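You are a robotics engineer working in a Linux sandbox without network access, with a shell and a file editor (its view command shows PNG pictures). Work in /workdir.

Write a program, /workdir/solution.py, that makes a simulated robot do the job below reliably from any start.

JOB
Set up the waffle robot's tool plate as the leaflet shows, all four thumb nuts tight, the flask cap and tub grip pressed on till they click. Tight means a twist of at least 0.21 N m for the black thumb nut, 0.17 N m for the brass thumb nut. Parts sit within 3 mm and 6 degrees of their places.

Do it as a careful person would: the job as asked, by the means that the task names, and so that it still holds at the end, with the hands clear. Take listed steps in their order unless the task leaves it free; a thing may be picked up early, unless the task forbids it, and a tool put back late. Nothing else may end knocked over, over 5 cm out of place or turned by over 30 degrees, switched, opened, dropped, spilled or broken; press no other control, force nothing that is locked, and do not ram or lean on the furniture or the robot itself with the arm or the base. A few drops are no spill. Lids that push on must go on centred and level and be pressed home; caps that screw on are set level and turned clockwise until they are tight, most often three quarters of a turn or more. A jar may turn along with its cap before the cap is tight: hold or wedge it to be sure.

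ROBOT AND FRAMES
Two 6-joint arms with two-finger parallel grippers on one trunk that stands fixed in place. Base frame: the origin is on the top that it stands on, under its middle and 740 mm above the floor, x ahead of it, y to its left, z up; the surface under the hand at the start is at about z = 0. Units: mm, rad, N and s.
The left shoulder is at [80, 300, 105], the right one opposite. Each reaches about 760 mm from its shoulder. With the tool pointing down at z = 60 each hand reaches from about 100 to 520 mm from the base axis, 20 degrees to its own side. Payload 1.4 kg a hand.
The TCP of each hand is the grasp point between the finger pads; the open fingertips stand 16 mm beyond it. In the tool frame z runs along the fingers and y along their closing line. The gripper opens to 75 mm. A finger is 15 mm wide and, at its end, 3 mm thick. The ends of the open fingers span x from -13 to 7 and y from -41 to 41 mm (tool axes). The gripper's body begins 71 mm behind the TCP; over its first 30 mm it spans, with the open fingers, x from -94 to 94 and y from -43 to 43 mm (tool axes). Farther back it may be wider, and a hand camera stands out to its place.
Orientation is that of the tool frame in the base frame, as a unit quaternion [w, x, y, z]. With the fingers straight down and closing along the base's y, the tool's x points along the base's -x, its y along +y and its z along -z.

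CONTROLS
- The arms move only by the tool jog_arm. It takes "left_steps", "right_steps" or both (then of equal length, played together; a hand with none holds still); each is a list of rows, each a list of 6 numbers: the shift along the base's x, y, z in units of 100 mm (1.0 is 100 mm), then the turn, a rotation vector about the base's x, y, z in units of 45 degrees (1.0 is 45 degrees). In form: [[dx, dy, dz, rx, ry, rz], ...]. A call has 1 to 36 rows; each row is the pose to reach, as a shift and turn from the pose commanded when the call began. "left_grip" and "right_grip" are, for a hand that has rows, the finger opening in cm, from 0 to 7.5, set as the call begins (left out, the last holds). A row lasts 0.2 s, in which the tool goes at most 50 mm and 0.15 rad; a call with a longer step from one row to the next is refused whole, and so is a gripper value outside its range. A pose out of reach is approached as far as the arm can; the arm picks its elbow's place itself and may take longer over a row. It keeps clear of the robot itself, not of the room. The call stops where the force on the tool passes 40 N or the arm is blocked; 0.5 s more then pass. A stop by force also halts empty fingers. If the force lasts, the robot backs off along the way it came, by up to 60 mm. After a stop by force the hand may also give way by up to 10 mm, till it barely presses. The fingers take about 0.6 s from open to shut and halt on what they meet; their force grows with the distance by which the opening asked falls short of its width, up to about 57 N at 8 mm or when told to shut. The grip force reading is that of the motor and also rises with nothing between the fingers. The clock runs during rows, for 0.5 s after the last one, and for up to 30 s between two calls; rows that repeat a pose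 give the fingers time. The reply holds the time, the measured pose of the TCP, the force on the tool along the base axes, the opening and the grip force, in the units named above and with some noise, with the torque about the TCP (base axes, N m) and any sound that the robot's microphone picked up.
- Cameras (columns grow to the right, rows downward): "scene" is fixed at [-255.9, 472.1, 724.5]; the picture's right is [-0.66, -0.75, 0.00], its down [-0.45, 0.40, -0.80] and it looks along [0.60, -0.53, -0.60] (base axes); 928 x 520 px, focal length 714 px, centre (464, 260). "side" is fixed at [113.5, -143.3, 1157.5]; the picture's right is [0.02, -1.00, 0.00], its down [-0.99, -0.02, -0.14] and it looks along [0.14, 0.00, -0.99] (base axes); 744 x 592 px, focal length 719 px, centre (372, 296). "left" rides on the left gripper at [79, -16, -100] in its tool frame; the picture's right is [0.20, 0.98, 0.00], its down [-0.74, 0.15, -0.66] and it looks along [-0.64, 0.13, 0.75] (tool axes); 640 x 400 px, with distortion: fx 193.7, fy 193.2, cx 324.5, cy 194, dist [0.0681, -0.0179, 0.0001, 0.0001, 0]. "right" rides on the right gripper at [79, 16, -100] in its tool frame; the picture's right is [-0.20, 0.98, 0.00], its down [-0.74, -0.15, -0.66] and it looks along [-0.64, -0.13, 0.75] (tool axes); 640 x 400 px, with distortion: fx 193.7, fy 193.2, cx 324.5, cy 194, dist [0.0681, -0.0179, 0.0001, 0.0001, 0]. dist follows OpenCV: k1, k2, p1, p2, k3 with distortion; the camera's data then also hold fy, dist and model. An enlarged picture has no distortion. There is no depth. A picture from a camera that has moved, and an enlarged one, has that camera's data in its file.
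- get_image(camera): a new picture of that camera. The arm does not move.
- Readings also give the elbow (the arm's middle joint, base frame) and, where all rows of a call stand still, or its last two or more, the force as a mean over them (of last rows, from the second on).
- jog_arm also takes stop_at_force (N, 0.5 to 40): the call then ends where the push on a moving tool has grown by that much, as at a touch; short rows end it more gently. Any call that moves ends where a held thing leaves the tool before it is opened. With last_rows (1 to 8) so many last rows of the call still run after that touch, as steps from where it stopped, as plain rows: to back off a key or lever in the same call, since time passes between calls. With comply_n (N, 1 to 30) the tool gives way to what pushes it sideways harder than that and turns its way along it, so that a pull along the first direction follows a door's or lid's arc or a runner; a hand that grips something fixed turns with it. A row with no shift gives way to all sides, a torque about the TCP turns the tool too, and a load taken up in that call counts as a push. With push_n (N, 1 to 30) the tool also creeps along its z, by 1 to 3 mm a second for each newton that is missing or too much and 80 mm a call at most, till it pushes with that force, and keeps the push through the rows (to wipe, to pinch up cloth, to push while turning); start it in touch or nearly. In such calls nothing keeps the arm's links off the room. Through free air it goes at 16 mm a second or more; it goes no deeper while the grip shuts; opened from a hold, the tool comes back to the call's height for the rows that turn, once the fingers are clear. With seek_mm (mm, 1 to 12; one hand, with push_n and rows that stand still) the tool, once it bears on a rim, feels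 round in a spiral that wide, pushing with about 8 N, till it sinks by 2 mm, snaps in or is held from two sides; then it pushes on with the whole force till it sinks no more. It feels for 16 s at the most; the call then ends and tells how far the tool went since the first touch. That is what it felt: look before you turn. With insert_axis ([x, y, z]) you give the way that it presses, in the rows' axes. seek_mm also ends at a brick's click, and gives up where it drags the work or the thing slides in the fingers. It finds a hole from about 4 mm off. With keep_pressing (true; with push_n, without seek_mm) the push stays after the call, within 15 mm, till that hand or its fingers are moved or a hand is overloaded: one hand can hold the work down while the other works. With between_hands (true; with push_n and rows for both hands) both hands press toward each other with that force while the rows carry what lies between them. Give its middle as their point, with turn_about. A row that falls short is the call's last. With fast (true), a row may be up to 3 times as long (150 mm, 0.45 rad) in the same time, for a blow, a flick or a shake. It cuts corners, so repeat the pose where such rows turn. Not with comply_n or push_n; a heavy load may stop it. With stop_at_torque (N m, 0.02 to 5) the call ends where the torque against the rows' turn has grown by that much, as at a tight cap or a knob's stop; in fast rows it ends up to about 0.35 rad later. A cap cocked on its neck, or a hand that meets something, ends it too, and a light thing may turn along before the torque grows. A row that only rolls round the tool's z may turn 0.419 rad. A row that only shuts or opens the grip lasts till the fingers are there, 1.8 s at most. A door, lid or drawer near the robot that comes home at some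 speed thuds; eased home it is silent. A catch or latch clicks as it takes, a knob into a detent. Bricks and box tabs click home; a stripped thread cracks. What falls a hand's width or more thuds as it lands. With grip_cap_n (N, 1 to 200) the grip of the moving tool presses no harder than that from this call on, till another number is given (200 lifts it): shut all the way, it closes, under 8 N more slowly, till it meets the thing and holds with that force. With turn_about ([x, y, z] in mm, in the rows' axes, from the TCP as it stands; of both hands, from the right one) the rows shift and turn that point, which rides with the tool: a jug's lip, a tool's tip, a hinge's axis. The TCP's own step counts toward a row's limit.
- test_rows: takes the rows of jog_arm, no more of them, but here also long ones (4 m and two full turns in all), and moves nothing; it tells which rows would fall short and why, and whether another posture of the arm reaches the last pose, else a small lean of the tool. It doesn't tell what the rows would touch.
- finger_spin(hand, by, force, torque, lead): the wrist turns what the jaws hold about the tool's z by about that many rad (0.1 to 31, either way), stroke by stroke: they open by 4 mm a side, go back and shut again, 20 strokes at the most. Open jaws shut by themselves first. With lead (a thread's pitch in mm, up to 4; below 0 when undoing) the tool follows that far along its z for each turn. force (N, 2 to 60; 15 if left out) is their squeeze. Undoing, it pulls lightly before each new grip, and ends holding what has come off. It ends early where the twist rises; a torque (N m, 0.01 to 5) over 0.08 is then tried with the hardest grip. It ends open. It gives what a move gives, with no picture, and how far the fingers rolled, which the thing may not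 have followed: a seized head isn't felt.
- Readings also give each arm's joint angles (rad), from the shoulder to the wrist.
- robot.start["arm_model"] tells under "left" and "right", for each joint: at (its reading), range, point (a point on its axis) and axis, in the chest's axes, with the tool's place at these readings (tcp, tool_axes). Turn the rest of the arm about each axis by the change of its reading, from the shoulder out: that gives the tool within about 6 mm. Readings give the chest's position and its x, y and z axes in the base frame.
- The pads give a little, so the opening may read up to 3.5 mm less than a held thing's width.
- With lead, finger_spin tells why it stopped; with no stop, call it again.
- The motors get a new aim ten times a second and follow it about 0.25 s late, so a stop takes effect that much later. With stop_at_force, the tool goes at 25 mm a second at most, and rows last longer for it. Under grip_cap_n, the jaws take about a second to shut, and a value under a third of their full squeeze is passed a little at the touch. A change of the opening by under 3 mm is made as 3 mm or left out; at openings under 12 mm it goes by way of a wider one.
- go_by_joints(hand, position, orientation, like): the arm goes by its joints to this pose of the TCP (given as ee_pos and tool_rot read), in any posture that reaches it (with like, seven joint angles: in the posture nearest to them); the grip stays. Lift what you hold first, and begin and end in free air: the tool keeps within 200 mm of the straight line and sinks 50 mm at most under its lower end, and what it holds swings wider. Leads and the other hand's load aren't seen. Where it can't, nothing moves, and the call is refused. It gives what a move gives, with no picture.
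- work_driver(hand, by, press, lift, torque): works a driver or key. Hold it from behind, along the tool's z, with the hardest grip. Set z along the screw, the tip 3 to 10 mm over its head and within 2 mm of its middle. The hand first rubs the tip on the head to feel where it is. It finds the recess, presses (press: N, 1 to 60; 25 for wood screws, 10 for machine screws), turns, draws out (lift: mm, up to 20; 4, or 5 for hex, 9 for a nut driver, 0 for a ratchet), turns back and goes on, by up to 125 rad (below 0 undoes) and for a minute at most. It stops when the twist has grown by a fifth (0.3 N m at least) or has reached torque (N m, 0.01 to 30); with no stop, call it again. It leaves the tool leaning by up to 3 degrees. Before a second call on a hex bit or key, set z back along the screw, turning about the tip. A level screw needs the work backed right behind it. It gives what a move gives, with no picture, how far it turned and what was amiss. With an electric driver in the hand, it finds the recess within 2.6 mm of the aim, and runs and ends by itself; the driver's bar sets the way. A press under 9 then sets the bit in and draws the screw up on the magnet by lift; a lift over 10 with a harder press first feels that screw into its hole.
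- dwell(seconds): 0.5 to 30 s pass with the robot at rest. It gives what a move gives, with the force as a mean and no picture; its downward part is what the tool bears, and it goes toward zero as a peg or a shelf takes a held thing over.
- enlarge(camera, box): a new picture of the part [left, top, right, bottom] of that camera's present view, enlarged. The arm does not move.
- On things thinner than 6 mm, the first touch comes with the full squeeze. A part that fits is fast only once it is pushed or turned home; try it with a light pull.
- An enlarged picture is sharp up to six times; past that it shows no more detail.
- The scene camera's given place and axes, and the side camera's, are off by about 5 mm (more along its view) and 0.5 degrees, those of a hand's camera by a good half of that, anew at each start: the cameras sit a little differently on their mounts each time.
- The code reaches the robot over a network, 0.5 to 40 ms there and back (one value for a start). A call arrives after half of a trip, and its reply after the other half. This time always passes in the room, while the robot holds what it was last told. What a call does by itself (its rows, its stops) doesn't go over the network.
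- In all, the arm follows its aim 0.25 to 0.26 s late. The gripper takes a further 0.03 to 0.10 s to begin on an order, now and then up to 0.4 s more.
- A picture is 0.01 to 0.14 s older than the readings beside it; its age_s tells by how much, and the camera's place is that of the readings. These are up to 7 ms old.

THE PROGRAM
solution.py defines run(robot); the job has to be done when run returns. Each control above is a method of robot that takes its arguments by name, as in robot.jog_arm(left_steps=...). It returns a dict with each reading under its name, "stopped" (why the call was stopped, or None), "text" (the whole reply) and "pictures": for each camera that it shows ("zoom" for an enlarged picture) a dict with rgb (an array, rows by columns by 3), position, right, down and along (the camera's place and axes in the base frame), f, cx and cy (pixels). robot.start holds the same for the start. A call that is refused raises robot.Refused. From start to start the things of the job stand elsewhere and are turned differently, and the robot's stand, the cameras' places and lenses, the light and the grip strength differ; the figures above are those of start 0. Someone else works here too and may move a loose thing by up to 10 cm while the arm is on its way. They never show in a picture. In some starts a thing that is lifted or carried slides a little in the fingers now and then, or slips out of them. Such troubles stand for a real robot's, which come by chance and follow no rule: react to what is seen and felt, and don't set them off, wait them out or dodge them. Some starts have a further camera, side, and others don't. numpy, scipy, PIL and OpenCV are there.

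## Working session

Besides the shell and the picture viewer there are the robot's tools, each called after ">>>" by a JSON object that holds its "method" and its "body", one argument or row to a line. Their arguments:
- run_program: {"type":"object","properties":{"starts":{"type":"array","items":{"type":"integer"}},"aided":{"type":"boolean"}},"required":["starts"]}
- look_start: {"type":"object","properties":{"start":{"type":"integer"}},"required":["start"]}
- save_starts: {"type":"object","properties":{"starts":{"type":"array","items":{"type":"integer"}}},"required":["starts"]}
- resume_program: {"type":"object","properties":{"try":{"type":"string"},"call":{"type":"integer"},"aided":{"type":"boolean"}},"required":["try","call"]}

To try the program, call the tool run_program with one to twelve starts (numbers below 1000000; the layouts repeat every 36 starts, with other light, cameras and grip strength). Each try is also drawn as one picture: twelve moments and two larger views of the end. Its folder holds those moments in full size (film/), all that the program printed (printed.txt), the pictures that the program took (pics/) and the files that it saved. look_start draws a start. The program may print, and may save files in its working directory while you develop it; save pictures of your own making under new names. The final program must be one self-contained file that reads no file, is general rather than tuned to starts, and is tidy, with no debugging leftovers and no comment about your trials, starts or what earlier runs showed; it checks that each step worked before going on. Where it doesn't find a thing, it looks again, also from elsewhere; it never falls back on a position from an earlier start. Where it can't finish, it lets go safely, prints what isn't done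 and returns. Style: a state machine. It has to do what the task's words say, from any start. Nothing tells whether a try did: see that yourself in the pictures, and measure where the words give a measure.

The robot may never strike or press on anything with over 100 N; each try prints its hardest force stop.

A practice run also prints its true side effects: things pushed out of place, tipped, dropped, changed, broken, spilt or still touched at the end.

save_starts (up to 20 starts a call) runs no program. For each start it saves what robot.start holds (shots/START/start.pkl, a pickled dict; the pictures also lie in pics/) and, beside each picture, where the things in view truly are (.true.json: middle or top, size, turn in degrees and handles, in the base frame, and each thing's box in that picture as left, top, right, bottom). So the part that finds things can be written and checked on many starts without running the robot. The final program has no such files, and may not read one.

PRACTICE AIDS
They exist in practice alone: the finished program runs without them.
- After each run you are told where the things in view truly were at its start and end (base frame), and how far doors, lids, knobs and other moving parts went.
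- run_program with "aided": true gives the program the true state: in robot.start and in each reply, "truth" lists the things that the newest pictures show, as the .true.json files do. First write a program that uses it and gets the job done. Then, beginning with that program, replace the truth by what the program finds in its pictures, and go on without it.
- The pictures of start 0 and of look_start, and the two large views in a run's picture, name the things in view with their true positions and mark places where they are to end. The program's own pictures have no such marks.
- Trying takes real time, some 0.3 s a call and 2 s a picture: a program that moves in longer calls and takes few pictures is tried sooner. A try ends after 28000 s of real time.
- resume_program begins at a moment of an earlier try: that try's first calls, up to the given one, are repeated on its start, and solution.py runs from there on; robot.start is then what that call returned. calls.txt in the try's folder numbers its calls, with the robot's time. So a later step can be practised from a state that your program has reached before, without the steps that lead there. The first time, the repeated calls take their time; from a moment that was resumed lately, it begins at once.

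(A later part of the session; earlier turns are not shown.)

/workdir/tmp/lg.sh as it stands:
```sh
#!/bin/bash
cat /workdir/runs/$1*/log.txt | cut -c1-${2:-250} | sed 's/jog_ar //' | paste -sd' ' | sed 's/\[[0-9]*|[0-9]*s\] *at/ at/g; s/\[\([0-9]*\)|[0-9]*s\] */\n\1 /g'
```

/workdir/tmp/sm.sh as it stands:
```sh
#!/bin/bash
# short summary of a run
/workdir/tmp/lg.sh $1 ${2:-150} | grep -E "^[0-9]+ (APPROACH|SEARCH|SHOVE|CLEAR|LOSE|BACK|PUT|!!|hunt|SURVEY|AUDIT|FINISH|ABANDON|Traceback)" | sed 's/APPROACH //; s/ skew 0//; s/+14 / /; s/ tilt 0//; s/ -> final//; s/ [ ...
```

>>> {"method": "run_program", "body": {
  "starts": [149,91,189,180,181,182,184,186,188,192]
}}

```text
start 149: the program ran to its end; ended at 1417 s after 982 calls; force stops 2, the hardest at 44 N; side effects: none; picture: runs/062_start149/film.png
truly, at the start (base frame, mm): fork dock middle [268.0, 108.0, 6.0], turned 99.0 degrees; flask holder middle [420.0, 73.0, 18.0], turned -60.0 degrees; tub cradle middle [207.0, -397.0, 8.0], turned -89.0 degrees; fork body middle [242.0, 208.0, 23.0], turned -24.0 degrees; fork skewer middle [517.0, 196.0, 6.0], turned -74.0 degrees; fork skewer middle [219.0, 302.0, 6.0], turned 54.0 degrees; fork clamp middle [453.0, 309.0, 8.0], turned 15.0 degrees; small flask middle [592.0, -467.0, 46.0], turned -80.0 degrees; small batter tub middle [197.0, -511.0, 23.0], turned -101.0 degrees; corded pull block middle [389.0, -394.0, 16.0], turned 131.0 degrees; oil brush middle [473.0, -555.0, 36.0], turned -79.0 degrees; black thumb nut middle [483.0, -177.0, 8.0], turned -155.0 degrees; black thumb nut middle [192.0, -55.0, 8.0], turned 79.0 degrees; black thumb nut middle [516.0, -56.0, 8.0], turned -64.0 degrees; brass thumb nut middle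 [466.0, -291.0, 8.0], turned -12.0 degrees; flask cap middle [138.0, -138.0, 9.0], turned 47.0 degrees
truly, at the end (base frame, mm): fork dock middle [276.0, -25.0, 18.0], turned -90.0 degrees; flask holder middle [278.0, -115.0, 30.0], turned -90.0 degrees; tub cradle middle [314.0, -200.0, 20.0], turned -90.0 degrees; fork body middle [304.0, -26.0, 38.0], turned 90.0 degrees; fork skewer middle [348.0, -8.0, 32.0], turned -92.0 degrees; fork skewer middle [347.0, -46.0, 32.0], turned -92.0 degrees; fork clamp middle [304.0, -26.0, 43.0], turned -93.0 degrees; small flask middle [306.0, -114.0, 62.0], turned 10.0 degrees; small batter tub middle [341.0, -199.0, 39.0], turned -90.0 degrees; corded pull block middle [260.0, -280.0, 28.0], turned -90.0 degrees; oil brush middle [360.0, -280.0, 52.0], turned -168.0 degrees; black thumb nut middle [237.0, -115.0, 30.0], turned -136.0 degrees; black thumb nut middle [237.0, -200.0, 30.0], turned -86.0 degrees; black thumb nut middle [237.0, -25.0, 30.0], turned -46.0 degrees; brass thumb nut middle [304.0, -26.0, 59.0], turned -22.0 degrees; flask cap middle [306.0, -114.0, 105.0], turned -88.0 degrees
The plate is set up.
real 1769 cpu 172 MB 351

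start 91: the program ran to its end; ended at 1336 s after 956 calls; force stops 0; side effects: none; picture: runs/062_start91/film.png
truly, at the start (base frame, mm): fork dock middle [259.0, 473.0, 6.0], turned 70.0 degrees; flask holder middle [478.0, 517.0, 18.0], turned -157.0 degrees; tub cradle middle [190.0, 43.0, 8.0], turned 79.0 degrees; fork body middle [372.0, 638.0, 23.0], turned 64.0 degrees; fork skewer middle [240.0, 681.0, 6.0], turned -76.0 degrees; fork skewer middle [385.0, 742.0, 6.0], turned -61.0 degrees; fork clamp middle [49.0, 495.0, 8.0], turned -143.0 degrees; small flask middle [619.0, -69.0, 46.0], turned 131.0 degrees; small batter tub middle [320.0, -178.0, 23.0], turned -36.0 degrees; corded pull block middle [441.0, 37.0, 16.0], turned 4.0 degrees; oil brush middle [430.0, 137.0, 36.0], turned 137.0 degrees; black thumb nut middle [430.0, 403.0, 8.0], turned 168.0 degrees; black thumb nut middle [521.0, 158.0, 8.0], turned 172.0 degrees; black thumb nut middle [502.0, 323.0, 8.0], turned -106.0 degrees; brass thumb nut middle [137.0, 319.0, 8.0], turned -2.0 degrees; flask cap middle [492.0, 243.0, 9.0], turned -94.0 degrees
truly, at the end (base frame, mm): fork dock middle [276.0, 375.0, 18.0], turned -90.0 degrees; flask holder middle [279.0, 285.0, 30.0], turned -90.0 degrees; tub cradle middle [315.0, 201.0, 20.0], turned -90.0 degrees; fork body middle [304.0, 375.0, 38.0], turned -89.0 degrees; fork skewer middle [348.0, 393.0, 32.0], turned -90.0 degrees; fork skewer middle [348.0, 356.0, 32.0], turned -90.0 degrees; fork clamp middle [304.0, 375.0, 43.0], turned -92.0 degrees; small flask middle [306.0, 284.0, 62.0], turned -78.0 degrees; small batter tub middle [342.0, 200.0, 39.0], turned -90.0 degrees; corded pull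 block middle [260.0, 120.0, 28.0], turned 89.0 degrees; oil brush middle [360.0, 120.0, 52.0], turned 137.0 degrees; black thumb nut middle [237.0, 200.0, 30.0], turned 144.0 degrees; black thumb nut middle [237.0, 375.0, 30.0], turned 70.0 degrees; black thumb nut middle [237.0, 285.0, 30.0], turned -31.0 degrees; brass thumb nut middle [304.0, 375.0, 59.0], turned 143.0 degrees; flask cap middle [306.0, 284.0, 105.0], turned -109.0 degrees
The plate is set up.
real 1703 cpu 191 MB 351

start 189: the program ran to its end; ended at 950 s after 694 calls; force stops 3, the hardest at 46 N; side effects: fork skewer on the floor; picture: runs/062_start189/film.png
truly, at the start (base frame, mm): fork dock middle [228.0, 81.0, 6.0], turned -77.0 degrees; flask holder middle [403.0, 116.0, 18.0], turned -76.0 degrees; tub cradle middle [290.0, -370.0, 8.0], turned -81.0 degrees; fork body middle [368.0, 201.0, 23.0], turned 2.0 degrees; fork skewer middle [59.0, 180.0, 6.0], turned 106.0 degrees; fork skewer middle [403.0, 336.0, 6.0], turned -36.0 degrees; fork clamp middle [452.0, 213.0, 8.0], turned 178.0 degrees; small flask middle [436.0, -305.0, 46.0], turned -171.0 degrees; small batter tub middle [170.0, -504.0, 23.0], turned -54.0 degrees; corded pull block middle [488.0, -394.0, 16.0], turned 163.0 degrees; oil brush middle [359.0, -525.0, 36.0], turned 19.0 degrees; black thumb nut middle [434.0, -14.0, 8.0], turned -15.0 degrees; black thumb nut middle [159.0, -198.0, 8.0], turned 169.0 degrees; black thumb nut middle [464.0, -223.0, 8.0], turned -155.0 degrees; brass thumb nut middle [449.0, -478.0, 8.0], turned -119.0 degrees; flask cap middle [449.0, -96.0, 9.0], turned 4.0 degrees
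truly, at the end (base frame, mm): fork dock middle [276.0, -25.0, 18.0], turned -90.0 degrees; flask holder middle [279.0, -115.0, 30.0], turned -90.0 degrees; tub cradle middle [315.0, -200.0, 20.0], turned -90.0 degrees; fork body middle [303.0, -25.0, 38.0], turned 90.0 degrees; fork skewer middle [347.0, -6.0, 34.0], turned -90.0 degrees; fork skewer middle [-188.0, -43.0, -734.0], turned 26.0 degrees; fork clamp middle [117.0, 74.0, 8.0], turned 89.0 degrees; small flask middle [436.0, -305.0, 46.0], turned -171.0 degrees; small batter tub middle [170.0, -504.0, 23.0], turned -54.0 degrees; corded pull block middle [488.0, -394.0, 16.0], turned 163.0 degrees; oil brush middle [359.0, -525.0, 36.0], turned 19.0 degrees; black thumb nut middle [237.0, -115.0, 30.0], turned -74.0 degrees; black thumb nut middle [237.0, -200.0, 30.0], turned -173.0 degrees; black thumb nut middle [237.0, -25.0, 30.0], turned 34.0 degrees; brass thumb nut middle [449.0, -478.0, 8.0], turned -119.0 degrees; flask cap middle [449.0, -96.0, 9.0], turned 4.0 degrees
Not done: left skewer, right skewer, fork clamp, brass nut, batter tub, flask, tub grip, flask cap, oil brush, pull block.
real 1183 cpu 132 MB 293

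start 180: the program ran to its end; ended at 1214 s after 873 calls; force stops 0; side effects: none; picture: runs/062_start180/film.png
truly, at the start (base frame, mm): fork dock middle [314.0, 127.0, 6.0], turned 166.0 degrees; flask holder middle [141.0, -54.0, 18.0], turned -163.0 degrees; tub cradle middle [271.0, -405.0, 8.0], turned 98.0 degrees; fork body middle [505.0, -20.0, 23.0], turned 155.0 degrees; fork skewer middle [426.0, 231.0, 6.0], turned -14.0 degrees; fork skewer middle [514.0, 221.0, 6.0], turned -39.0 degrees; fork clamp middle [475.0, 112.0, 8.0], turned -95.0 degrees; small flask middle [545.0, -540.0, 46.0], turned 49.0 degrees; small batter tub middle [212.0, -540.0, 23.0], turned -19.0 degrees; corded pull block middle [476.0, -190.0, 16.0], turned -13.0 degrees; oil brush middle [542.0, -457.0, 36.0], turned -129.0 degrees; black thumb nut middle [479.0, 48.0, 8.0], turned -101.0 degrees; black thumb nut middle [216.0, 111.0, 8.0], turned 154.0 degrees; black thumb nut middle [158.0, -241.0, 8.0], turned -20.0 degrees; brass thumb nut middle [507.0, -111.0, 8.0], turned -60.0 degrees; flask cap middle [437.0, -118.0, 9.0], turned -78.0 degrees
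truly, at the end (base frame, mm): fork dock middle [276.0, -25.0, 18.0], turned -90.0 degrees; flask holder middle [279.0, -115.0, 30.0], turned -90.0 degrees; tub cradle middle [315.0, -200.0, 20.0], turned -90.0 degrees; fork body middle [304.0, -25.0, 38.0], turned 91.0 degrees; fork skewer middle [348.0, -6.0, 32.0], turned -90.0 degrees; fork skewer middle [348.0, -44.0, 32.0], turned -90.0 degrees; fork clamp middle [304.0, -25.0, 43.0], turned 88.0 degrees; small flask middle [306.0, -113.0, 62.0], turned 79.0 degrees; small batter tub middle [342.0, -200.0, 39.0], turned -90.0 degrees; corded pull block middle [260.0, -280.0, 28.0], turned 91.0 degrees; oil brush middle [360.0, -280.0, 52.0], turned 126.0 degrees; black thumb nut middle [237.0, -25.0, 30.0], turned -6.0 degrees; black thumb nut middle [237.0, -115.0, 30.0], turned -99.0 degrees; black thumb nut middle [237.0, -200.0, 30.0], turned -90.0 degrees; brass thumb nut middle [304.0, -25.0, 59.0], turned -93.0 degrees; flask cap middle [306.0, -113.0, 105.0], turned -124.0 degrees
The plate is set up.
real 1504 cpu 149 MB 421

start 181: the program ran to its end; ended at 1220 s after 827 calls; force stops 0; side effects: none; picture: runs/062_start181/film.png
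truly, at the start (base frame, mm): fork dock middle [332.0, 377.0, 6.0], turned -80.0 degrees; flask holder middle [268.0, 626.0, 18.0], turned -165.0 degrees; tub cradle middle [170.0, -101.0, 8.0], turned 100.0 degrees; fork body middle [117.0, 131.0, 23.0], turned 12.0 degrees; fork skewer middle [414.0, 515.0, 6.0], turned 143.0 degrees; fork skewer middle [183.0, 412.0, 6.0], turned -171.0 degrees; fork clamp middle [469.0, 330.0, 8.0], turned 134.0 degrees; small flask middle [388.0, -140.0, 46.0], turned 65.0 degrees; small batter tub middle [327.0, -298.0, 23.0], turned 3.0 degrees; corded pull block middle [199.0, -233.0, 16.0], turned 53.0 degrees; oil brush middle [318.0, -53.0, 36.0], turned -138.0 degrees; black thumb nut middle [435.0, 219.0, 8.0], turned 15.0 degrees; black thumb nut middle [404.0, -64.0, 8.0], turned -154.0 degrees; black thumb nut middle [564.0, -76.0, 8.0], turned 136.0 degrees; brass thumb nut middle [318.0, -128.0, 8.0], turned 63.0 degrees; flask cap middle [461.0, 114.0, 9.0], turned 127.0 degrees
truly, at the end (base frame, mm): fork dock middle [276.0, 275.0, 18.0], turned -90.0 degrees; flask holder middle [279.0, 185.0, 30.0], turned -90.0 degrees; tub cradle middle [315.0, 100.0, 20.0], turned -90.0 degrees; fork body middle [304.0, 274.0, 38.0], turned 91.0 degrees; fork skewer middle [348.0, 255.0, 32.0], turned -90.0 degrees; fork skewer middle [348.0, 293.0, 32.0], turned -90.0 degrees; fork clamp middle [304.0, 274.0, 43.0], turned 88.0 degrees; small flask middle [307.0, 185.0, 62.0], turned 110.0 degrees; small batter tub middle [342.0, 100.0, 39.0], turned -90.0 degrees; corded pull block middle [260.0, 20.0, 28.0], turned -90.0 degrees; oil brush middle [360.0, 20.0, 52.0], turned 103.0 degrees; black thumb nut middle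 [237.0, 100.0, 30.0], turned -162.0 degrees; black thumb nut middle [237.0, 185.0, 30.0], turned 90.0 degrees; black thumb nut middle [237.0, 275.0, 30.0], turned 173.0 degrees; brass thumb nut middle [304.0, 274.0, 59.0], turned 113.0 degrees; flask cap middle [307.0, 185.0, 105.0], turned -68.0 degrees
The plate is set up.
real 1520 cpu 148 MB 372

start 182: the program ran to its end; ended at 1187 s after 822 calls; force stops 0; side effects: none; picture: runs/062_start182/film.png
truly, at the start (base frame, mm): fork dock middle [291.0, 56.0, 6.0], turned -122.0 degrees; flask holder middle [454.0, 17.0, 18.0], turned 13.0 degrees; tub cradle middle [244.0, -528.0, 8.0], turned -114.0 degrees; fork body middle [216.0, 231.0, 23.0], turned -61.0 degrees; fork skewer middle [593.0, -1.0, 6.0], turned -46.0 degrees; fork skewer middle [86.0, 117.0, 6.0], turned 35.0 degrees; fork clamp middle [473.0, 186.0, 8.0], turned -82.0 degrees; small flask middle [169.0, -667.0, 46.0], turned -151.0 degrees; small batter tub middle [530.0, -637.0, 23.0], turned 66.0 degrees; corded pull block middle [365.0, -678.0, 16.0], turned -131.0 degrees; oil brush middle [428.0, -545.0, 36.0], turned 81.0 degrees; black thumb nut middle [354.0, 148.0, 8.0], turned 5.0 degrees; black thumb nut middle [508.0, -253.0, 8.0], turned 2.0 degrees; black thumb nut middle [446.0, -270.0, 8.0], turned 52.0 degrees; brass thumb nut middle [189.0, -78.0, 8.0], turned -126.0 degrees; flask cap middle [450.0, -85.0, 9.0], turned -159.0 degrees
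truly, at the end (base frame, mm): fork dock middle [276.0, -125.0, 18.0], turned -90.0 degrees; flask holder middle [279.0, -215.0, 30.0], turned -90.0 degrees; tub cradle middle [315.0, -300.0, 20.0], turned -90.0 degrees; fork body middle [304.0, -125.0, 38.0], turned 91.0 degrees; fork skewer middle [348.0, -106.0, 32.0], turned -90.0 degrees; fork skewer middle [348.0, -145.0, 32.0], turned -90.0 degrees; fork clamp middle [304.0, -125.0, 43.0], turned 88.0 degrees; small flask middle [306.0, -216.0, 62.0], turned 135.0 degrees; small batter tub middle [342.0, -300.0, 39.0], turned -90.0 degrees; corded pull block middle [260.0, -380.0, 28.0], turned 90.0 degrees; oil brush middle [360.0, -380.0, 52.0], turned -128.0 degrees; black thumb nut middle [237.0, -125.0, 30.0], turned -80.0 degrees; black thumb nut middle [237.0, -215.0, 30.0], turned 110.0 degrees; black thumb nut middle [237.0, -300.0, 30.0], turned -76.0 degrees; brass thumb nut middle [304.0, -125.0, 59.0], turned -14.0 degrees; flask cap middle [306.0, -216.0, 105.0], turned 171.0 degrees
The plate is set up.
real 1463 cpu 124 MB 386

start 184: the program ran to its end; ended at 2160 s after 1219 calls; force stops 0; side effects: none; picture: runs/062_start184/film.png
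truly, at the start (base frame, mm): fork dock middle [141.0, -98.0, 6.0], turned -60.0 degrees; flask holder middle [311.0, 176.0, 18.0], turned -105.0 degrees; tub cradle middle [323.0, -575.0, 8.0], turned 154.0 degrees; fork body middle [107.0, 85.0, 23.0], turned -145.0 degrees; fork skewer middle [557.0, 66.0, 6.0], turned -46.0 degrees; fork skewer middle [460.0, 213.0, 6.0], turned -75.0 degrees; fork clamp middle [291.0, 71.0, 8.0], turned -97.0 degrees; small flask middle [387.0, -720.0, 46.0], turned -158.0 degrees; small batter tub middle [174.0, -575.0, 23.0], turned 28.0 degrees; corded pull block middle [614.0, -548.0, 16.0], turned 67.0 degrees; oil brush middle [455.0, -313.0, 36.0], turned 162.0 degrees; black thumb nut middle [451.0, 41.0, 8.0], turned 82.0 degrees; black thumb nut middle [443.0, -402.0, 8.0], turned -68.0 degrees; black thumb nut middle [513.0, -441.0, 8.0], turned -133.0 degrees; brass thumb nut middle [536.0, -200.0, 8.0], turned 86.0 degrees; flask cap middle [454.0, -136.0, 9.0], turned 67.0 degrees
truly, at the end (base frame, mm): fork dock middle [277.0, -125.0, 18.0], turned -90.0 degrees; flask holder middle [278.0, -215.0, 30.0], turned -90.0 degrees; tub cradle middle [315.0, -300.0, 20.0], turned -90.0 degrees; fork body middle [107.0, 85.0, 23.0], turned -145.0 degrees; fork skewer middle [557.0, 66.0, 6.0], turned -46.0 degrees; fork skewer middle [460.0, 213.0, 6.0], turned -75.0 degrees; fork clamp middle [291.0, 71.0, 8.0], turned -97.0 degrees; small flask middle [387.0, -720.0, 46.0], turned -158.0 degrees; small batter tub middle [174.0, -575.0, 23.0], turned 28.0 degrees; corded pull block middle [614.0, -548.0, 16.0], turned 67.0 degrees; oil brush middle [455.0, -313.0, 36.0], turned 162.0 degrees; black thumb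 nut middle [237.0, -215.0, 30.0], turned 51.0 degrees; black thumb nut middle [237.0, -300.0, 30.0], turned -3.0 degrees; black thumb nut middle [237.0, -125.0, 30.0], turned 83.0 degrees; brass thumb nut middle [536.0, -200.0, 8.0], turned 86.0 degrees; flask cap middle [454.0, -136.0, 9.0], turned 67.0 degrees
Not done: black nut of the fork dock, fork body, left skewer, right skewer, fork clamp, brass nut, batter tub, flask, tub grip, flask cap, oil brush, pull block.
real 3070 cpu 1005 MB 398

start 186: the program ran to its end; ended at 1073 s after 698 calls; force stops 0; side effects: none; picture: runs/062_start186/film.png
truly, at the start (base frame, mm): fork dock middle [144.0, 447.0, 6.0], turned -61.0 degrees; flask holder middle [374.0, 295.0, 18.0], turned -99.0 degrees; tub cradle middle [188.0, -171.0, 8.0], turned -91.0 degrees; fork body middle [246.0, 315.0, 23.0], turned -111.0 degrees; fork skewer middle [477.0, 19.0, 6.0], turned -175.0 degrees; fork skewer middle [399.0, 397.0, 6.0], turned -91.0 degrees; fork clamp middle [525.0, 453.0, 8.0], turned -28.0 degrees; small flask middle [305.0, -401.0, 46.0], turned -87.0 degrees; small batter tub middle [284.0, -260.0, 23.0], turned -81.0 degrees; corded pull block middle [363.0, -168.0, 16.0], turned -152.0 degrees; oil brush middle [425.0, -137.0, 36.0], turned -177.0 degrees; black thumb nut middle [251.0, 518.0, 8.0], turned -35.0 degrees; black thumb nut middle [181.0, 69.0, 8.0], turned -6.0 degrees; black thumb nut middle [524.0, 241.0, 8.0], turned 42.0 degrees; brass thumb nut middle [477.0, -205.0, 8.0], turned -40.0 degrees; flask cap middle [492.0, 189.0, 9.0], turned 4.0 degrees
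truly, at the end (base frame, mm): fork dock middle [276.0, 175.0, 18.0], turned -90.0 degrees; flask holder middle [278.0, 85.0, 30.0], turned -90.0 degrees; tub cradle middle [314.0, 0.0, 20.0], turned -90.0 degrees; fork body middle [304.0, 175.0, 38.0], turned 91.0 degrees; fork skewer middle [348.0, 156.0, 32.0], turned -90.0 degrees; fork skewer middle [348.0, 194.0, 32.0], turned -90.0 degrees; fork clamp middle [304.0, 174.0, 43.0], turned -91.0 degrees; small flask middle [306.0, 86.0, 62.0], turned 137.0 degrees; small batter tub middle [341.0, 0.0, 39.0], turned -90.0 degrees; corded pull block middle [363.0, -168.0, 16.0], turned -152.0 degrees; oil brush middle [425.0, -137.0, 36.0], turned -177.0 degrees; black thumb nut middle [237.0, 175.0, 30.0], turned 122.0 degrees; black thumb nut middle [237.0, 0.0, 30.0], turned -16.0 degrees; black thumb nut middle [237.0, 85.0, 30.0], turned -49.0 degrees; brass thumb nut middle [304.0, 175.0, 59.0], turned 39.0 degrees; flask cap middle [492.0, 189.0, 9.0], turned 4.0 degrees
Not done: tub grip, flask cap, oil brush, pull block.
real 1452 cpu 233 MB 341

start 188: the program ran to its end; ended at 1296 s after 920 calls; force stops 0; side effects: none; picture: runs/062_start188/film.png
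truly, at the start (base frame, mm): fork dock middle [251.0, -29.0, 6.0], turned -103.0 degrees; flask holder middle [429.0, -11.0, 18.0], turned -54.0 degrees; tub cradle middle [226.0, -474.0, 8.0], turned -78.0 degrees; fork body middle [470.0, 172.0, 23.0], turned 80.0 degrees; fork skewer middle [66.0, 106.0, 6.0], turned 161.0 degrees; fork skewer middle [371.0, 244.0, 6.0], turned -21.0 degrees; fork clamp middle [143.0, -61.0, 8.0], turned -108.0 degrees; small flask middle [498.0, -629.0, 46.0], turned 162.0 degrees; small batter tub middle [152.0, -625.0, 23.0], turned -93.0 degrees; corded pull block middle [452.0, -245.0, 16.0], turned 97.0 degrees; oil brush middle [319.0, -657.0, 36.0], turned 11.0 degrees; black thumb nut middle [504.0, 82.0, 8.0], turned -80.0 degrees; black thumb nut middle [343.0, 89.0, 8.0], turned -119.0 degrees; black thumb nut middle [497.0, -161.0, 8.0], turned -30.0 degrees; brass thumb nut middle [437.0, -183.0, 8.0], turned 5.0 degrees; flask cap middle [191.0, -174.0, 9.0], turned -159.0 degrees
truly, at the end (base frame, mm): fork dock middle [276.0, -125.0, 18.0], turned -90.0 degrees; flask holder middle [279.0, -215.0, 30.0], turned -90.0 degrees; tub cradle middle [315.0, -300.0, 20.0], turned -90.0 degrees; fork body middle [304.0, -125.0, 38.0], turned -89.0 degrees; fork skewer middle [348.0, -144.0, 32.0], turned -89.0 degrees; fork skewer middle [348.0, -106.0, 32.0], turned -90.0 degrees; fork clamp middle [304.0, -125.0, 43.0], turned -91.0 degrees; small flask middle [306.0, -215.0, 62.0], turned -169.0 degrees; small batter tub middle [342.0, -301.0, 39.0], turned -90.0 degrees; corded pull block middle [260.0, -380.0, 28.0], turned 90.0 degrees; oil brush middle [361.0, -380.0, 52.0], turned 139.0 degrees;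 black thumb nut middle [237.0, -125.0, 30.0], turned -147.0 degrees; black thumb nut middle [237.0, -215.0, 30.0], turned 82.0 degrees; black thumb nut middle [237.0, -300.0, 30.0], turned 35.0 degrees; brass thumb nut middle [304.0, -125.0, 59.0], turned 107.0 degrees; flask cap middle [306.0, -215.0, 105.0], turned 171.0 degrees
The plate is set up.
real 1718 cpu 211 MB 359

start 192: the program ran to its end; ended at 1158 s after 812 calls; force stops 0; side effects: none; picture: runs/062_start192/film.png
truly, at the start (base frame, mm): fork dock middle [217.0, 67.0, 6.0], turned 88.0 degrees; flask holder middle [377.0, 140.0, 18.0], turned -108.0 degrees; tub cradle middle [347.0, -406.0, 8.0], turned -75.0 degrees; fork body middle [570.0, 190.0, 23.0], turned 170.0 degrees; fork skewer middle [145.0, 191.0, 6.0], turned 97.0 degrees; fork skewer middle [198.0, 294.0, 6.0], turned 85.0 degrees; fork clamp middle [390.0, 260.0, 8.0], turned 41.0 degrees; small flask middle [587.0, -517.0, 46.0], turned -11.0 degrees; small batter tub middle [233.0, -530.0, 23.0], turned -103.0 degrees; corded pull block middle [505.0, -564.0, 16.0], turned 91.0 degrees; oil brush middle [441.0, -541.0, 36.0], turned 114.0 degrees; black thumb nut middle [438.0, 3.0, 8.0], turned -170.0 degrees; black thumb nut middle [166.0, -59.0, 8.0], turned 94.0 degrees; black thumb nut middle [522.0, -197.0, 8.0], turned -84.0 degrees; brass thumb nut middle [486.0, -75.0, 8.0], turned -174.0 degrees; flask cap middle [511.0, -335.0, 9.0], turned 148.0 degrees
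truly, at the end (base frame, mm): fork dock middle [277.0, -25.0, 18.0], turned -90.0 degrees; flask holder middle [279.0, -115.0, 30.0], turned -90.0 degrees; tub cradle middle [315.0, -200.0, 20.0], turned -90.0 degrees; fork body middle [304.0, -25.0, 38.0], turned 91.0 degrees; fork skewer middle [348.0, -6.0, 32.0], turned -90.0 degrees; fork skewer middle [348.0, -44.0, 32.0], turned -90.0 degrees; fork clamp middle [304.0, -25.0, 43.0], turned 88.0 degrees; small flask middle [308.0, -115.0, 62.0], turned 19.0 degrees; small batter tub middle [343.0, -200.0, 39.0], turned -90.0 degrees; corded pull block middle [260.0, -280.0, 28.0], turned 90.0 degrees; oil brush middle [360.0, -279.0, 52.0], turned 158.0 degrees; black thumb nut middle [237.0, -115.0, 30.0], turned -44.0 degrees; black thumb nut middle [237.0, -200.0, 30.0], turned -68.0 degrees; black thumb nut middle [237.0, -25.0, 30.0], turned -79.0 degrees; brass thumb nut middle [304.0, -25.0, 59.0], turned 147.0 degrees; flask cap middle [308.0, -115.0, 105.0], turned -167.0 degrees
The plate is set up.
real 1429 cpu 135 MB 347
```

```bash
cd /workdir; for s in 184 186 189; do echo == $s; tmp/sm.sh 062_start$s 130 | head -70; done
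```

```text
== 184
0 SURVEY  
162 cradle right w30 at [314 -599 0] 
190 holder left w58 at [338 170 0] -> [201 41 0] 
212 holder right w58 at [201 41 -0] 
237 dock right w30 at [166 -83 -0] 
264 nut right w28 at [446 -401 -0] 
327 nut right w28 tilt -10 at [452 42 -0] 
395 nut right w28 at [515 -440 -0] 
460 SEARCH  
468 hunt nut -> [238.5 -124.2 21.4][-1 1 -90] 0.54 10 False 4s 
475 hunt nut -> [238.4 -124.1 21.4][1 1 11] 0.57 25 False 5s 
482 hunt nut -> [238.2 -124.2 21.8][-3 -0 -90] 0.59 39 False 8s 
490 hunt nut -> [238.2 -124.2 21.8][-3 -0 -90] 0.59 39 False 9s 
497 hunt nut -> [238.6 -124.1 21.3][1 2 -89] 0.58 49 False 20s 
503 hunt nut -> [239.0 -124.6 20.7][0 1 -89] 0.62 73 False 17s 
510 hunt nut -> [238.6 -124.3 21.2][1 1 12] 0.62 89 False 20s 
510 SURVEY  
521 hunt nut -> [626.8 -371.1 28.2][76 -25 -30] 0.72 30 False 26s 
530 hunt nut -> [238.8 -123.0 19.6][1 2 11] 0.91 39 False 19s 
536 hunt nut -> [597.7 -114.4 26.5][99 -46 -32] 0.71 21 False 13s 
542 hunt nut -> [614.9 438.4 14.0][88 14 14] 0.77 25 False 4s 
548 hunt nut -> [571.0 450.2 17.7][90 -13 -13] 0.79 26 False 11s 
556 hunt nut -> [585.2 424.9 13.3][85 11 12] 0.66 24 False 17s 
563 hunt nut -> [649.5 -93.8 94.1][85 -39 -39] 0.61 22 False 12s 
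569 hunt nut -> [638.7 -436.1 39.7][5 132 118] 0.70 17 False 9s 
575 hunt nut -> [166.1 -543.7 13.2][36 -94 -111] 0.60 11 False 13s 
583 hunt nut -> [609.0 -85.6 23.6][80 -70 -51] 0.69 28 False 27s 
592 hunt nut -> [240.6 -131.7 13.8][-0 -0 11] 0.86 21 False 13s 
600 hunt nut -> [555.3 437.3 17.4][88 10 10] 0.75 23 False 9s 
606 hunt nut -> [262.0 759.2 15.9][66 -58 -70] 0.66 26 False 8s 
612 hunt nut -> [266.8 822.3 5.0][58 -67 -80] 0.66 27 False 7s 
618 hunt nut -> [233.7 -140.0 25.9][178 18 -0] 0.71 16 False 11s 
624 hunt nut -> [237.5 -123.8 23.1][-1 3 11] 0.76 28 False 9s 
630 hunt nut -> [165.7 418.5 11.2][19 -109 -124] 0.73 31 False 9s 
638 hunt nut -> None 9s 
644 hunt nut -> [587.4 450.0 13.4][89 -14 -15] 0.82 30 False 8s 
653 hunt nut -> [617.9 -288.1 64.7][-17 170 -2] 0.61 25 False 10s 
661 hunt nut -> [623.9 -378.8 40.6][174 18 -8] 0.54 16 False 6s 
667 hunt nut -> None 3s 
673 hunt nut -> None 5s 
679 hunt nut -> [233.9 -122.1 14.7][-12 5 -167] 0.88 19 False 7s 
685 hunt nut -> [98.6 -250.8 17.8][64 -64 -72] 0.68 19 False 7s 
691 hunt nut -> None 6s 
699 hunt nut -> [620.5 -364.8 31.4][80 -11 -13] 0.71 27 False 5s 
705 hunt nut -> None 4s 
705 SEARCH  
713 hunt nut -> [237.7 -123.4 22.8][-2 3 -90] 0.56 12 False 2s 
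720 hunt nut -> [238.4 -124.1 21.5][1 2 11] 0.60 28 False 4s 
727 hunt nut -> [238.1 -124.0 21.9][-2 2 -89] 0.58 37 False 10s 
735 hunt nut -> [238.2 -124.3 21.6][-1 2 13] 0.58 37 False 5s 
742 hunt nut -> [237.8 -123.7 22.4][0 3 11] 0.56 43 False 8s 
748 hunt nut -> [238.1 -123.8 22.0][-1 2 -90] 0.58 60 False 21s 
755 hunt nut -> [238.6 -124.4 21.2][-1 1 -90] 0.59 77 False 14s 
755 SURVEY  
766 hunt nut -> [631.3 -385.5 51.5][41 124 90] 0.76 34 False 18s 
775 hunt nut -> [636.3 -431.8 45.2][12 -118 -124] 0.81 32 False 15s 
781 hunt nut -> [593.6 -66.5 20.2][-17 176 -11] 0.63 21 False 6s 
787 hunt nut -> [616.0 438.7 12.4][88 14 15] 0.76 25 False 6s 
793 hunt nut -> [584.7 445.0 15.4][87 -14 -14] 0.77 26 False 7s 
801 hunt nut -> [580.1 401.9 15.4][22 -115 -118] 0.69 28 False 9s 
808 hunt nut -> [650.0 -94.0 93.7][85 -39 -39] 0.63 24 False 5s 
814 hunt nut -> [643.2 -419.8 33.6][77 -13 -14] 0.68 15 False 4s 
820 hunt nut -> [164.3 -544.3 14.5][35 -99 -110] 0.70 18 False 5s 
828 hunt nut -> [609.4 -85.4 23.5][81 -71 -51] 0.68 28 False 7s 
837 hunt nut -> None 6s 
845 hunt nut -> [549.2 434.7 9.6][89 10 10] 0.76 25 False 4s 
851 hunt nut -> [261.4 757.3 17.7][66 -59 -70] 0.68 29 False 3s 
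857 hunt nut -> [267.5 822.3 5.0][58 -68 -81] 0.65 26 False 5s 
863 hunt nut -> None 7s 
869 hunt nut -> [613.2 -162.6 31.2][82 -6 -8] 0.63 15 False 5s 
== 186
0 SURVEY  
61 cradle right w58 at [211 -170 -0] 
89 holder left w58 at [397 293 -0] 
114 dock left w30 tilt -10 at [163 463 0] 
140 nut left w28 at [177 71 -0] 
207 nut left w28 at [520 243 -0] 
277 nut left w28 at [247 521 0] 
342 body left w44 at [242 318 -1] 
367 skewer left w12 at [351 400 0] 
391 skewer left w12 at [470 64 -0] 
414 clamp left w60 tilt 10 at [521 455 -0] 
441 brass right w24 tilt 30 at [473 -203 0] 
517 tub right w50 at [280 -259 -0] 
540 flask right w21 tilt -9 at [301 -400 -0] 
566 grip right w32 tilt -19,10 at [619 -184 11] -> [392 -385 11] 
588 grip right w32 tilt 50 at [392 -385 11] -> [167 115 0] 
602 !! Slipped 
602 LOSE_LOAD  
604 SEARCH  
610 hunt grip -> [116.9 314.4 8.0][5 -123 -126] 0.90 33 False 18s 
620 hunt grip -> [116.6 313.5 8.9][5 -123 -126] 0.91 70 True 11s 
620 CLEAR_WAY  
620 SHOVE  
620 SEARCH  
630 hunt grip -> [116.5 315.1 9.0][5 -123 -126] 0.89 35 False 18s 
638 hunt grip -> [116.4 314.5 9.6][5 -123 -126] 0.88 62 True 20s 
638 CLEAR_WAY  
638 SHOVE  
638 SEARCH  
648 hunt grip -> [116.7 315.9 8.6][5 -123 -126] 0.90 35 False 17s 
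656 hunt grip -> [116.7 315.3 9.1][5 -123 -126] 0.83 56 True 32s 
656 CLEAR_WAY  
656 SHOVE  
656 SEARCH  
666 hunt grip -> [117.0 316.5 8.6][5 -123 -126] 0.91 35 False 12s 
674 hunt grip -> [116.8 314.2 10.6][5 -123 -125] 0.86 61 True 15s 
674 CLEAR_WAY  
674 SHOVE  
674 SEARCH  
684 hunt grip -> [116.7 316.7 8.9][5 -123 -126] 0.90 35 False 11s 
692 hunt grip -> [120.0 332.8 1.0][8 -12 97] 0.75 39 False 13s 
697 hunt grip -> [116.5 313.9 11.2][5 -123 -126] 0.82 65 True 16s 
697 FINISH cradle [-0.1 0.5 -0.3] 0.3 holder [-0.4 -0.0 -0.2] 0.1 dock [-0.1 0.1 -0.3] 0.1 nut [-0.1 -0.2 -0.1] 0.4 nut [- 
== 189
0 SURVEY  
66 cradle right w30 at [317 -367 -0] 
94 holder left w30 tilt 9 at [428 123 -0] 
99 SEARCH  
106 hunt holder -> [508.8 97.6 -1.3][0 -0 -84] 0.94 160 False 6s 
113 hunt holder -> [508.3 97.7 -0.9][0 0 -84] 0.97 320 True 12s 
115 holder left w30 tilt 9 at [508 98 -0] 
142 dock left w30 at [255 87 -0] 
168 nut right w28 tilt -10 at [159 -199 -0] 
238 nut right w28 tilt 9 at [433 -14 -0] 
305 nut right w28 at [464 -223 -0] 
371 body left w60 at [367 202 0] 
395 skewer right w12+48 tilt -30 skew -40,0 at [100 191 0] -> [264 110 0] 
410 PUT_BACK  
430 SEARCH  
437 hunt skewer -> [265.2 108.7 -1.6][4 3 -109] 0.93 60 False 6s 
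445 hunt skewer -> [264.7 107.6 -0.0][3 1 -109] 0.94 127 True 11s 
447 skewer left w12 at [264 107 -0] 
478 skewer left w12 at [376 300 0] 
509 clamp left w60 at [451 213 0] 
545 clamp right w60 tilt -3 at [303 -26 36] -> [132 71 0] 
568 skewer right w12 tilt -9 at [303 -7 26] 
583 PUT_BACK  
599 skewer left w12 tilt -25 at [300 -44 26] 
654 !! Blocked 
654 BACK_OFF  
655 PUT_BACK  
657 !! Blocked 
657 BACK_OFF  
658 PUT_BACK  
660 !! Blocked 
660 BACK_OFF  
661 PUT_BACK  
663 !! Blocked 
663 BACK_OFF  
664 PUT_BACK  
666 !! Blocked 
666 BACK_OFF  
667 PUT_BACK  
669 !! Blocked 
669 BACK_OFF  
670 PUT_BACK  
672 !! Blocked 
672 BACK_OFF  
673 PUT_BACK  
675 !! Blocked 
675 BACK_OFF  
676 PUT_BACK  
678 !! Blocked 
678 BACK_OFF  
679 PUT_BACK  
681 !! Blocked 
681 BACK_OFF  
682 PUT_BACK  
684 !! Blocked 
684 BACK_OFF  
685 PUT_BACK  
687 !! Blocked 
687 BACK_OFF  
688 PUT_BACK  
690 !! Blocked 
690 BACK_OFF  
691 PUT_BACK  
693 !! Blocked 
693 ABANDON  
```

```bash
cd /workdir; tmp/lg.sh 062_start184 200 | grep -v "test_rows" | sed -n '/^395 /,/^476 /p' | grep -E "^[0-9]+ (view|[A-Z]|held|gated|hunt)" | head -80
```

```text
395 APPROACH nut right w28+14 tilt 0 skew 0 at [515 -440 -0] -> final 
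398 view 90 right plate 0.96 nut 0.86 
400 view 91 right nut 0.80 
402 view 92 right nut 0.79 
402 GRASP  
408 view 93 right nut 0.72 
408 held err [277.0 -314.9 -14.2][0.2 0.3 120.0] slide [-0.1 -0.1 -1.3][-0.1 0.1 -0.0] 
408 CARRY  
410 view 94 right dock 0.68 plate 0.98 nut 0.64 
410 held err [1.2 2.5 23.6][0.6 0.5 0.0] slide [-0.1 -0.0 -1.3][-0.0 0.2 -0.0] 
410 ALIGN  
412 view 95 right dock 0.72 plate 1.00 nut 0.65 
412 held err [0.7 -0.6 13.9][-0.0 -0.1 -0.0] slide [-0.1 0.0 -1.3][-0.0 0.2 -0.0] 
414 view 96 right dock 0.75 plate 1.00 nut 0.68 
414 held err [0.1 0.1 13.9][0.2 0.1 -0.0] slide [-0.1 0.0 -1.3][-0.0 0.2 -0.0] 
414 INSERT [0.1 0.1 13.9][0.2 0.1 -0.0] 
415 RELEASE [-0.3 0.5 6.9][-0.1 0.2 0.0] 
418 view 97 right dock 0.69 plate 0.84 nut 0.77 
418 CHOOSE black nut of the fork dock try 1 missing [] 
418 REACH_NUT [-0.0 0.0 7.3] 0.3 
421 view 98 right nut 0.55 dock 0.91 plate 0.99 
422 RUN_DOWN [-0.1 0.0 7.3] 0.4 
425 view 99 right dock 0.96 nut 0.49 
425 RUN_DOWN [-0.1 0.0 6.5] 0.4 
428 view 100 right dock 0.96 nut 0.49 
428 RUN_DOWN [-0.1 0.0 5.7] 0.4 
431 view 101 right dock 0.96 nut 0.49 
431 RUN_DOWN [-0.1 0.0 4.8] 0.4 
434 view 102 right dock 0.95 nut 0.49 
434 RUN_DOWN [-0.0 0.0 4.0] 0.4 
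437 view 103 right dock 0.95 nut 0.51 
437 RUN_DOWN [-0.1 -0.1 3.6] 0.5 
440 view 104 right dock 0.94 nut 0.52 
440 RUN_DOWN [-0.1 -0.1 2.8] 0.6 
443 view 105 right dock 0.93 nut 0.47 
443 RUN_DOWN [-0.1 -0.1 2.0] 0.6 
446 view 106 right dock 0.93 nut 0.48 
446 RUN_DOWN [-0.1 -0.1 1.1] 0.6 
449 view 107 right dock 0.95 nut 0.48 
449 RUN_DOWN [-0.1 -0.1 0.3] 0.6 
452 view 108 right dock 0.94 nut 0.46 
452 TIGHTEN [-0.1 -0.1 0.3] 0.6 
460 view 109 right dock 0.90 plate 1.00 nut 0.49 
460 CHECK [-0.1 -0.2 0.3] 0.6 
460 CHOOSE fork body try 0 missing [] 
460 SEARCH  
468 view 110 left dock 0.54 holder 0.87 plate 0.79 cradle 0.70 nut 0.82 cap 0.93 brass 0.84 nut 0.85 skewer 0.75 clamp 0.77 
468 hunt nut 14 poses -> [238.5 -124.2 21.4][-1 1 -90] 0.54 10 False 4s 
475 view 111 left dock 0.53 cradle 0.95 plate 0.84 body 0.88 holder 0.83 nut 0.81 nut 0.84 
475 hunt nut 28 poses -> [238.4 -124.1 21.4][1 1 11] 0.57 25 False 5s 
482 view 112 left dock 0.57 holder 0.89 plate 0.69 clamp 0.77 body 0.94 nut 0.86 cradle 0.94 cap 0.98 
482 hunt nut 42 poses -> [238.2 -124.2 21.8][-3 -0 -90] 0.59 39 False 8s 
490 view 113 right dock 0.83 cradle 0.97 holder 0.99 plate 0.94 cap 0.98 nut 0.83 nut 0.78 brass 0.93 
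490 hunt nut 56 poses -> [238.2 -124.2 21.8][-3 -0 -90] 0.59 39 False 9s 
497 view 114 left cradle 0.78 plate 0.88 dock 0.74 holder 0.85 body 0.93 clamp 0.98 tub 0.72 nut 0.87 cap 0.97 nut 0.80 brass 0.85 brush 1.00 
497 hunt nut 70 poses -> [238.6 -124.1 21.3][1 2 -89] 0.58 49 False 20s 
503 view 115 left plate 0.79 cradle 0.85 holder 0.87 dock 0.46 body 0.93 clamp 0.78 nut 0.83 nut 0.80 brush 0.94 
503 hunt nut 84 poses -> [239.0 -124.6 20.7][0 1 -89] 0.62 73 False 17s 
510 view 116 left dock 0.56 plate 0.80 holder 0.84 clamp 0.94 cradle 0.80 nut 0.83 cap 0.95 nut 0.83 
510 hunt nut 98 poses -> [238.6 -124.3 21.2][1 1 12] 0.62 89 False 20s 
510 CHOOSE fork body try 0 missing ['nut'] 
510 SURVEY  
521 view 117 scene plate 0.87 cradle 0.99 dock 0.83 body 0.95 holder 0.98 pull 0.78 stand 0.99 brush 0.98 grip 0.82 skewer 0.89 tub 0.66 brass 0.95 nut 0.91 nut 0.92 cap 0.97 clamp 0.99 
521 hunt nut 16 poses -> [626.8 -371.1 28.2][76 -25 -30] 0.72 30 False 26s 
530 view 118 side dock 0.91 plate 0.91 body 0.97 tub 0.87 cradle 0.99 holder 0.98 pull 0.81 stand 0.99 clamp 0.98 grip 0.87 brush 0.97 skewer 0.93 skewer 0.97 flask 0.84 nut 0.87 brass 0.93  
530 hunt nut 20 poses -> [238.8 -123.0 19.6][1 2 11] 0.91 39 False 19s 
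536 view 119 left body 0.96 skewer 0.94 skewer 0.80 plate 0.74 dock 0.89 clamp 0.98 cap 0.96 brass 0.81 
536 hunt nut 14 poses -> [597.7 -114.4 26.5][99 -46 -32] 0.71 21 False 13s 
542 view 120 left skewer 0.88 skewer 0.97 body 0.67 
542 hunt nut 14 poses -> [614.9 438.4 14.0][88 14 14] 0.77 25 False 4s 
548 view 121 left  
548 hunt nut 18 poses -> [571.0 450.2 17.7][90 -13 -13] 0.79 26 False 11s 
556 view 122 left grip 0.68 skewer 0.84 skewer 0.91 clamp 0.90 brass 0.89 plate 0.92 dock 0.73 cap 0.95 
556 hunt nut 17 poses -> [585.2 424.9 13.3][85 11 12] 0.66 24 False 17s 
563 view 123 right dock 0.81 plate 0.92 body 0.93 skewer 0.95 clamp 0.95 cradle 0.96 holder 0.93 nut 0.91 
563 hunt nut 16 poses -> [649.5 -93.8 94.1][85 -39 -39] 0.61 22 False 12s 
569 view 124 right cradle 0.83 plate 0.88 holder 0.97 dock 0.78 grip 0.80 nut 0.85 nut 0.88 brass 0.93 brush 0.99 cap 0.99 
569 hunt nut 13 poses -> [638.7 -436.1 39.7][5 132 118] 0.70 17 False 9s 
575 view 125 right tub 0.77 plate 0.97 flask 0.75 cradle 0.95 nut 0.85 nut 0.88 holder 0.89 pull 0.88 stand 1.00 
575 hunt nut 11 poses -> [166.1 -543.7 13.2][36 -94 -111] 0.60 11 False 13s 
```

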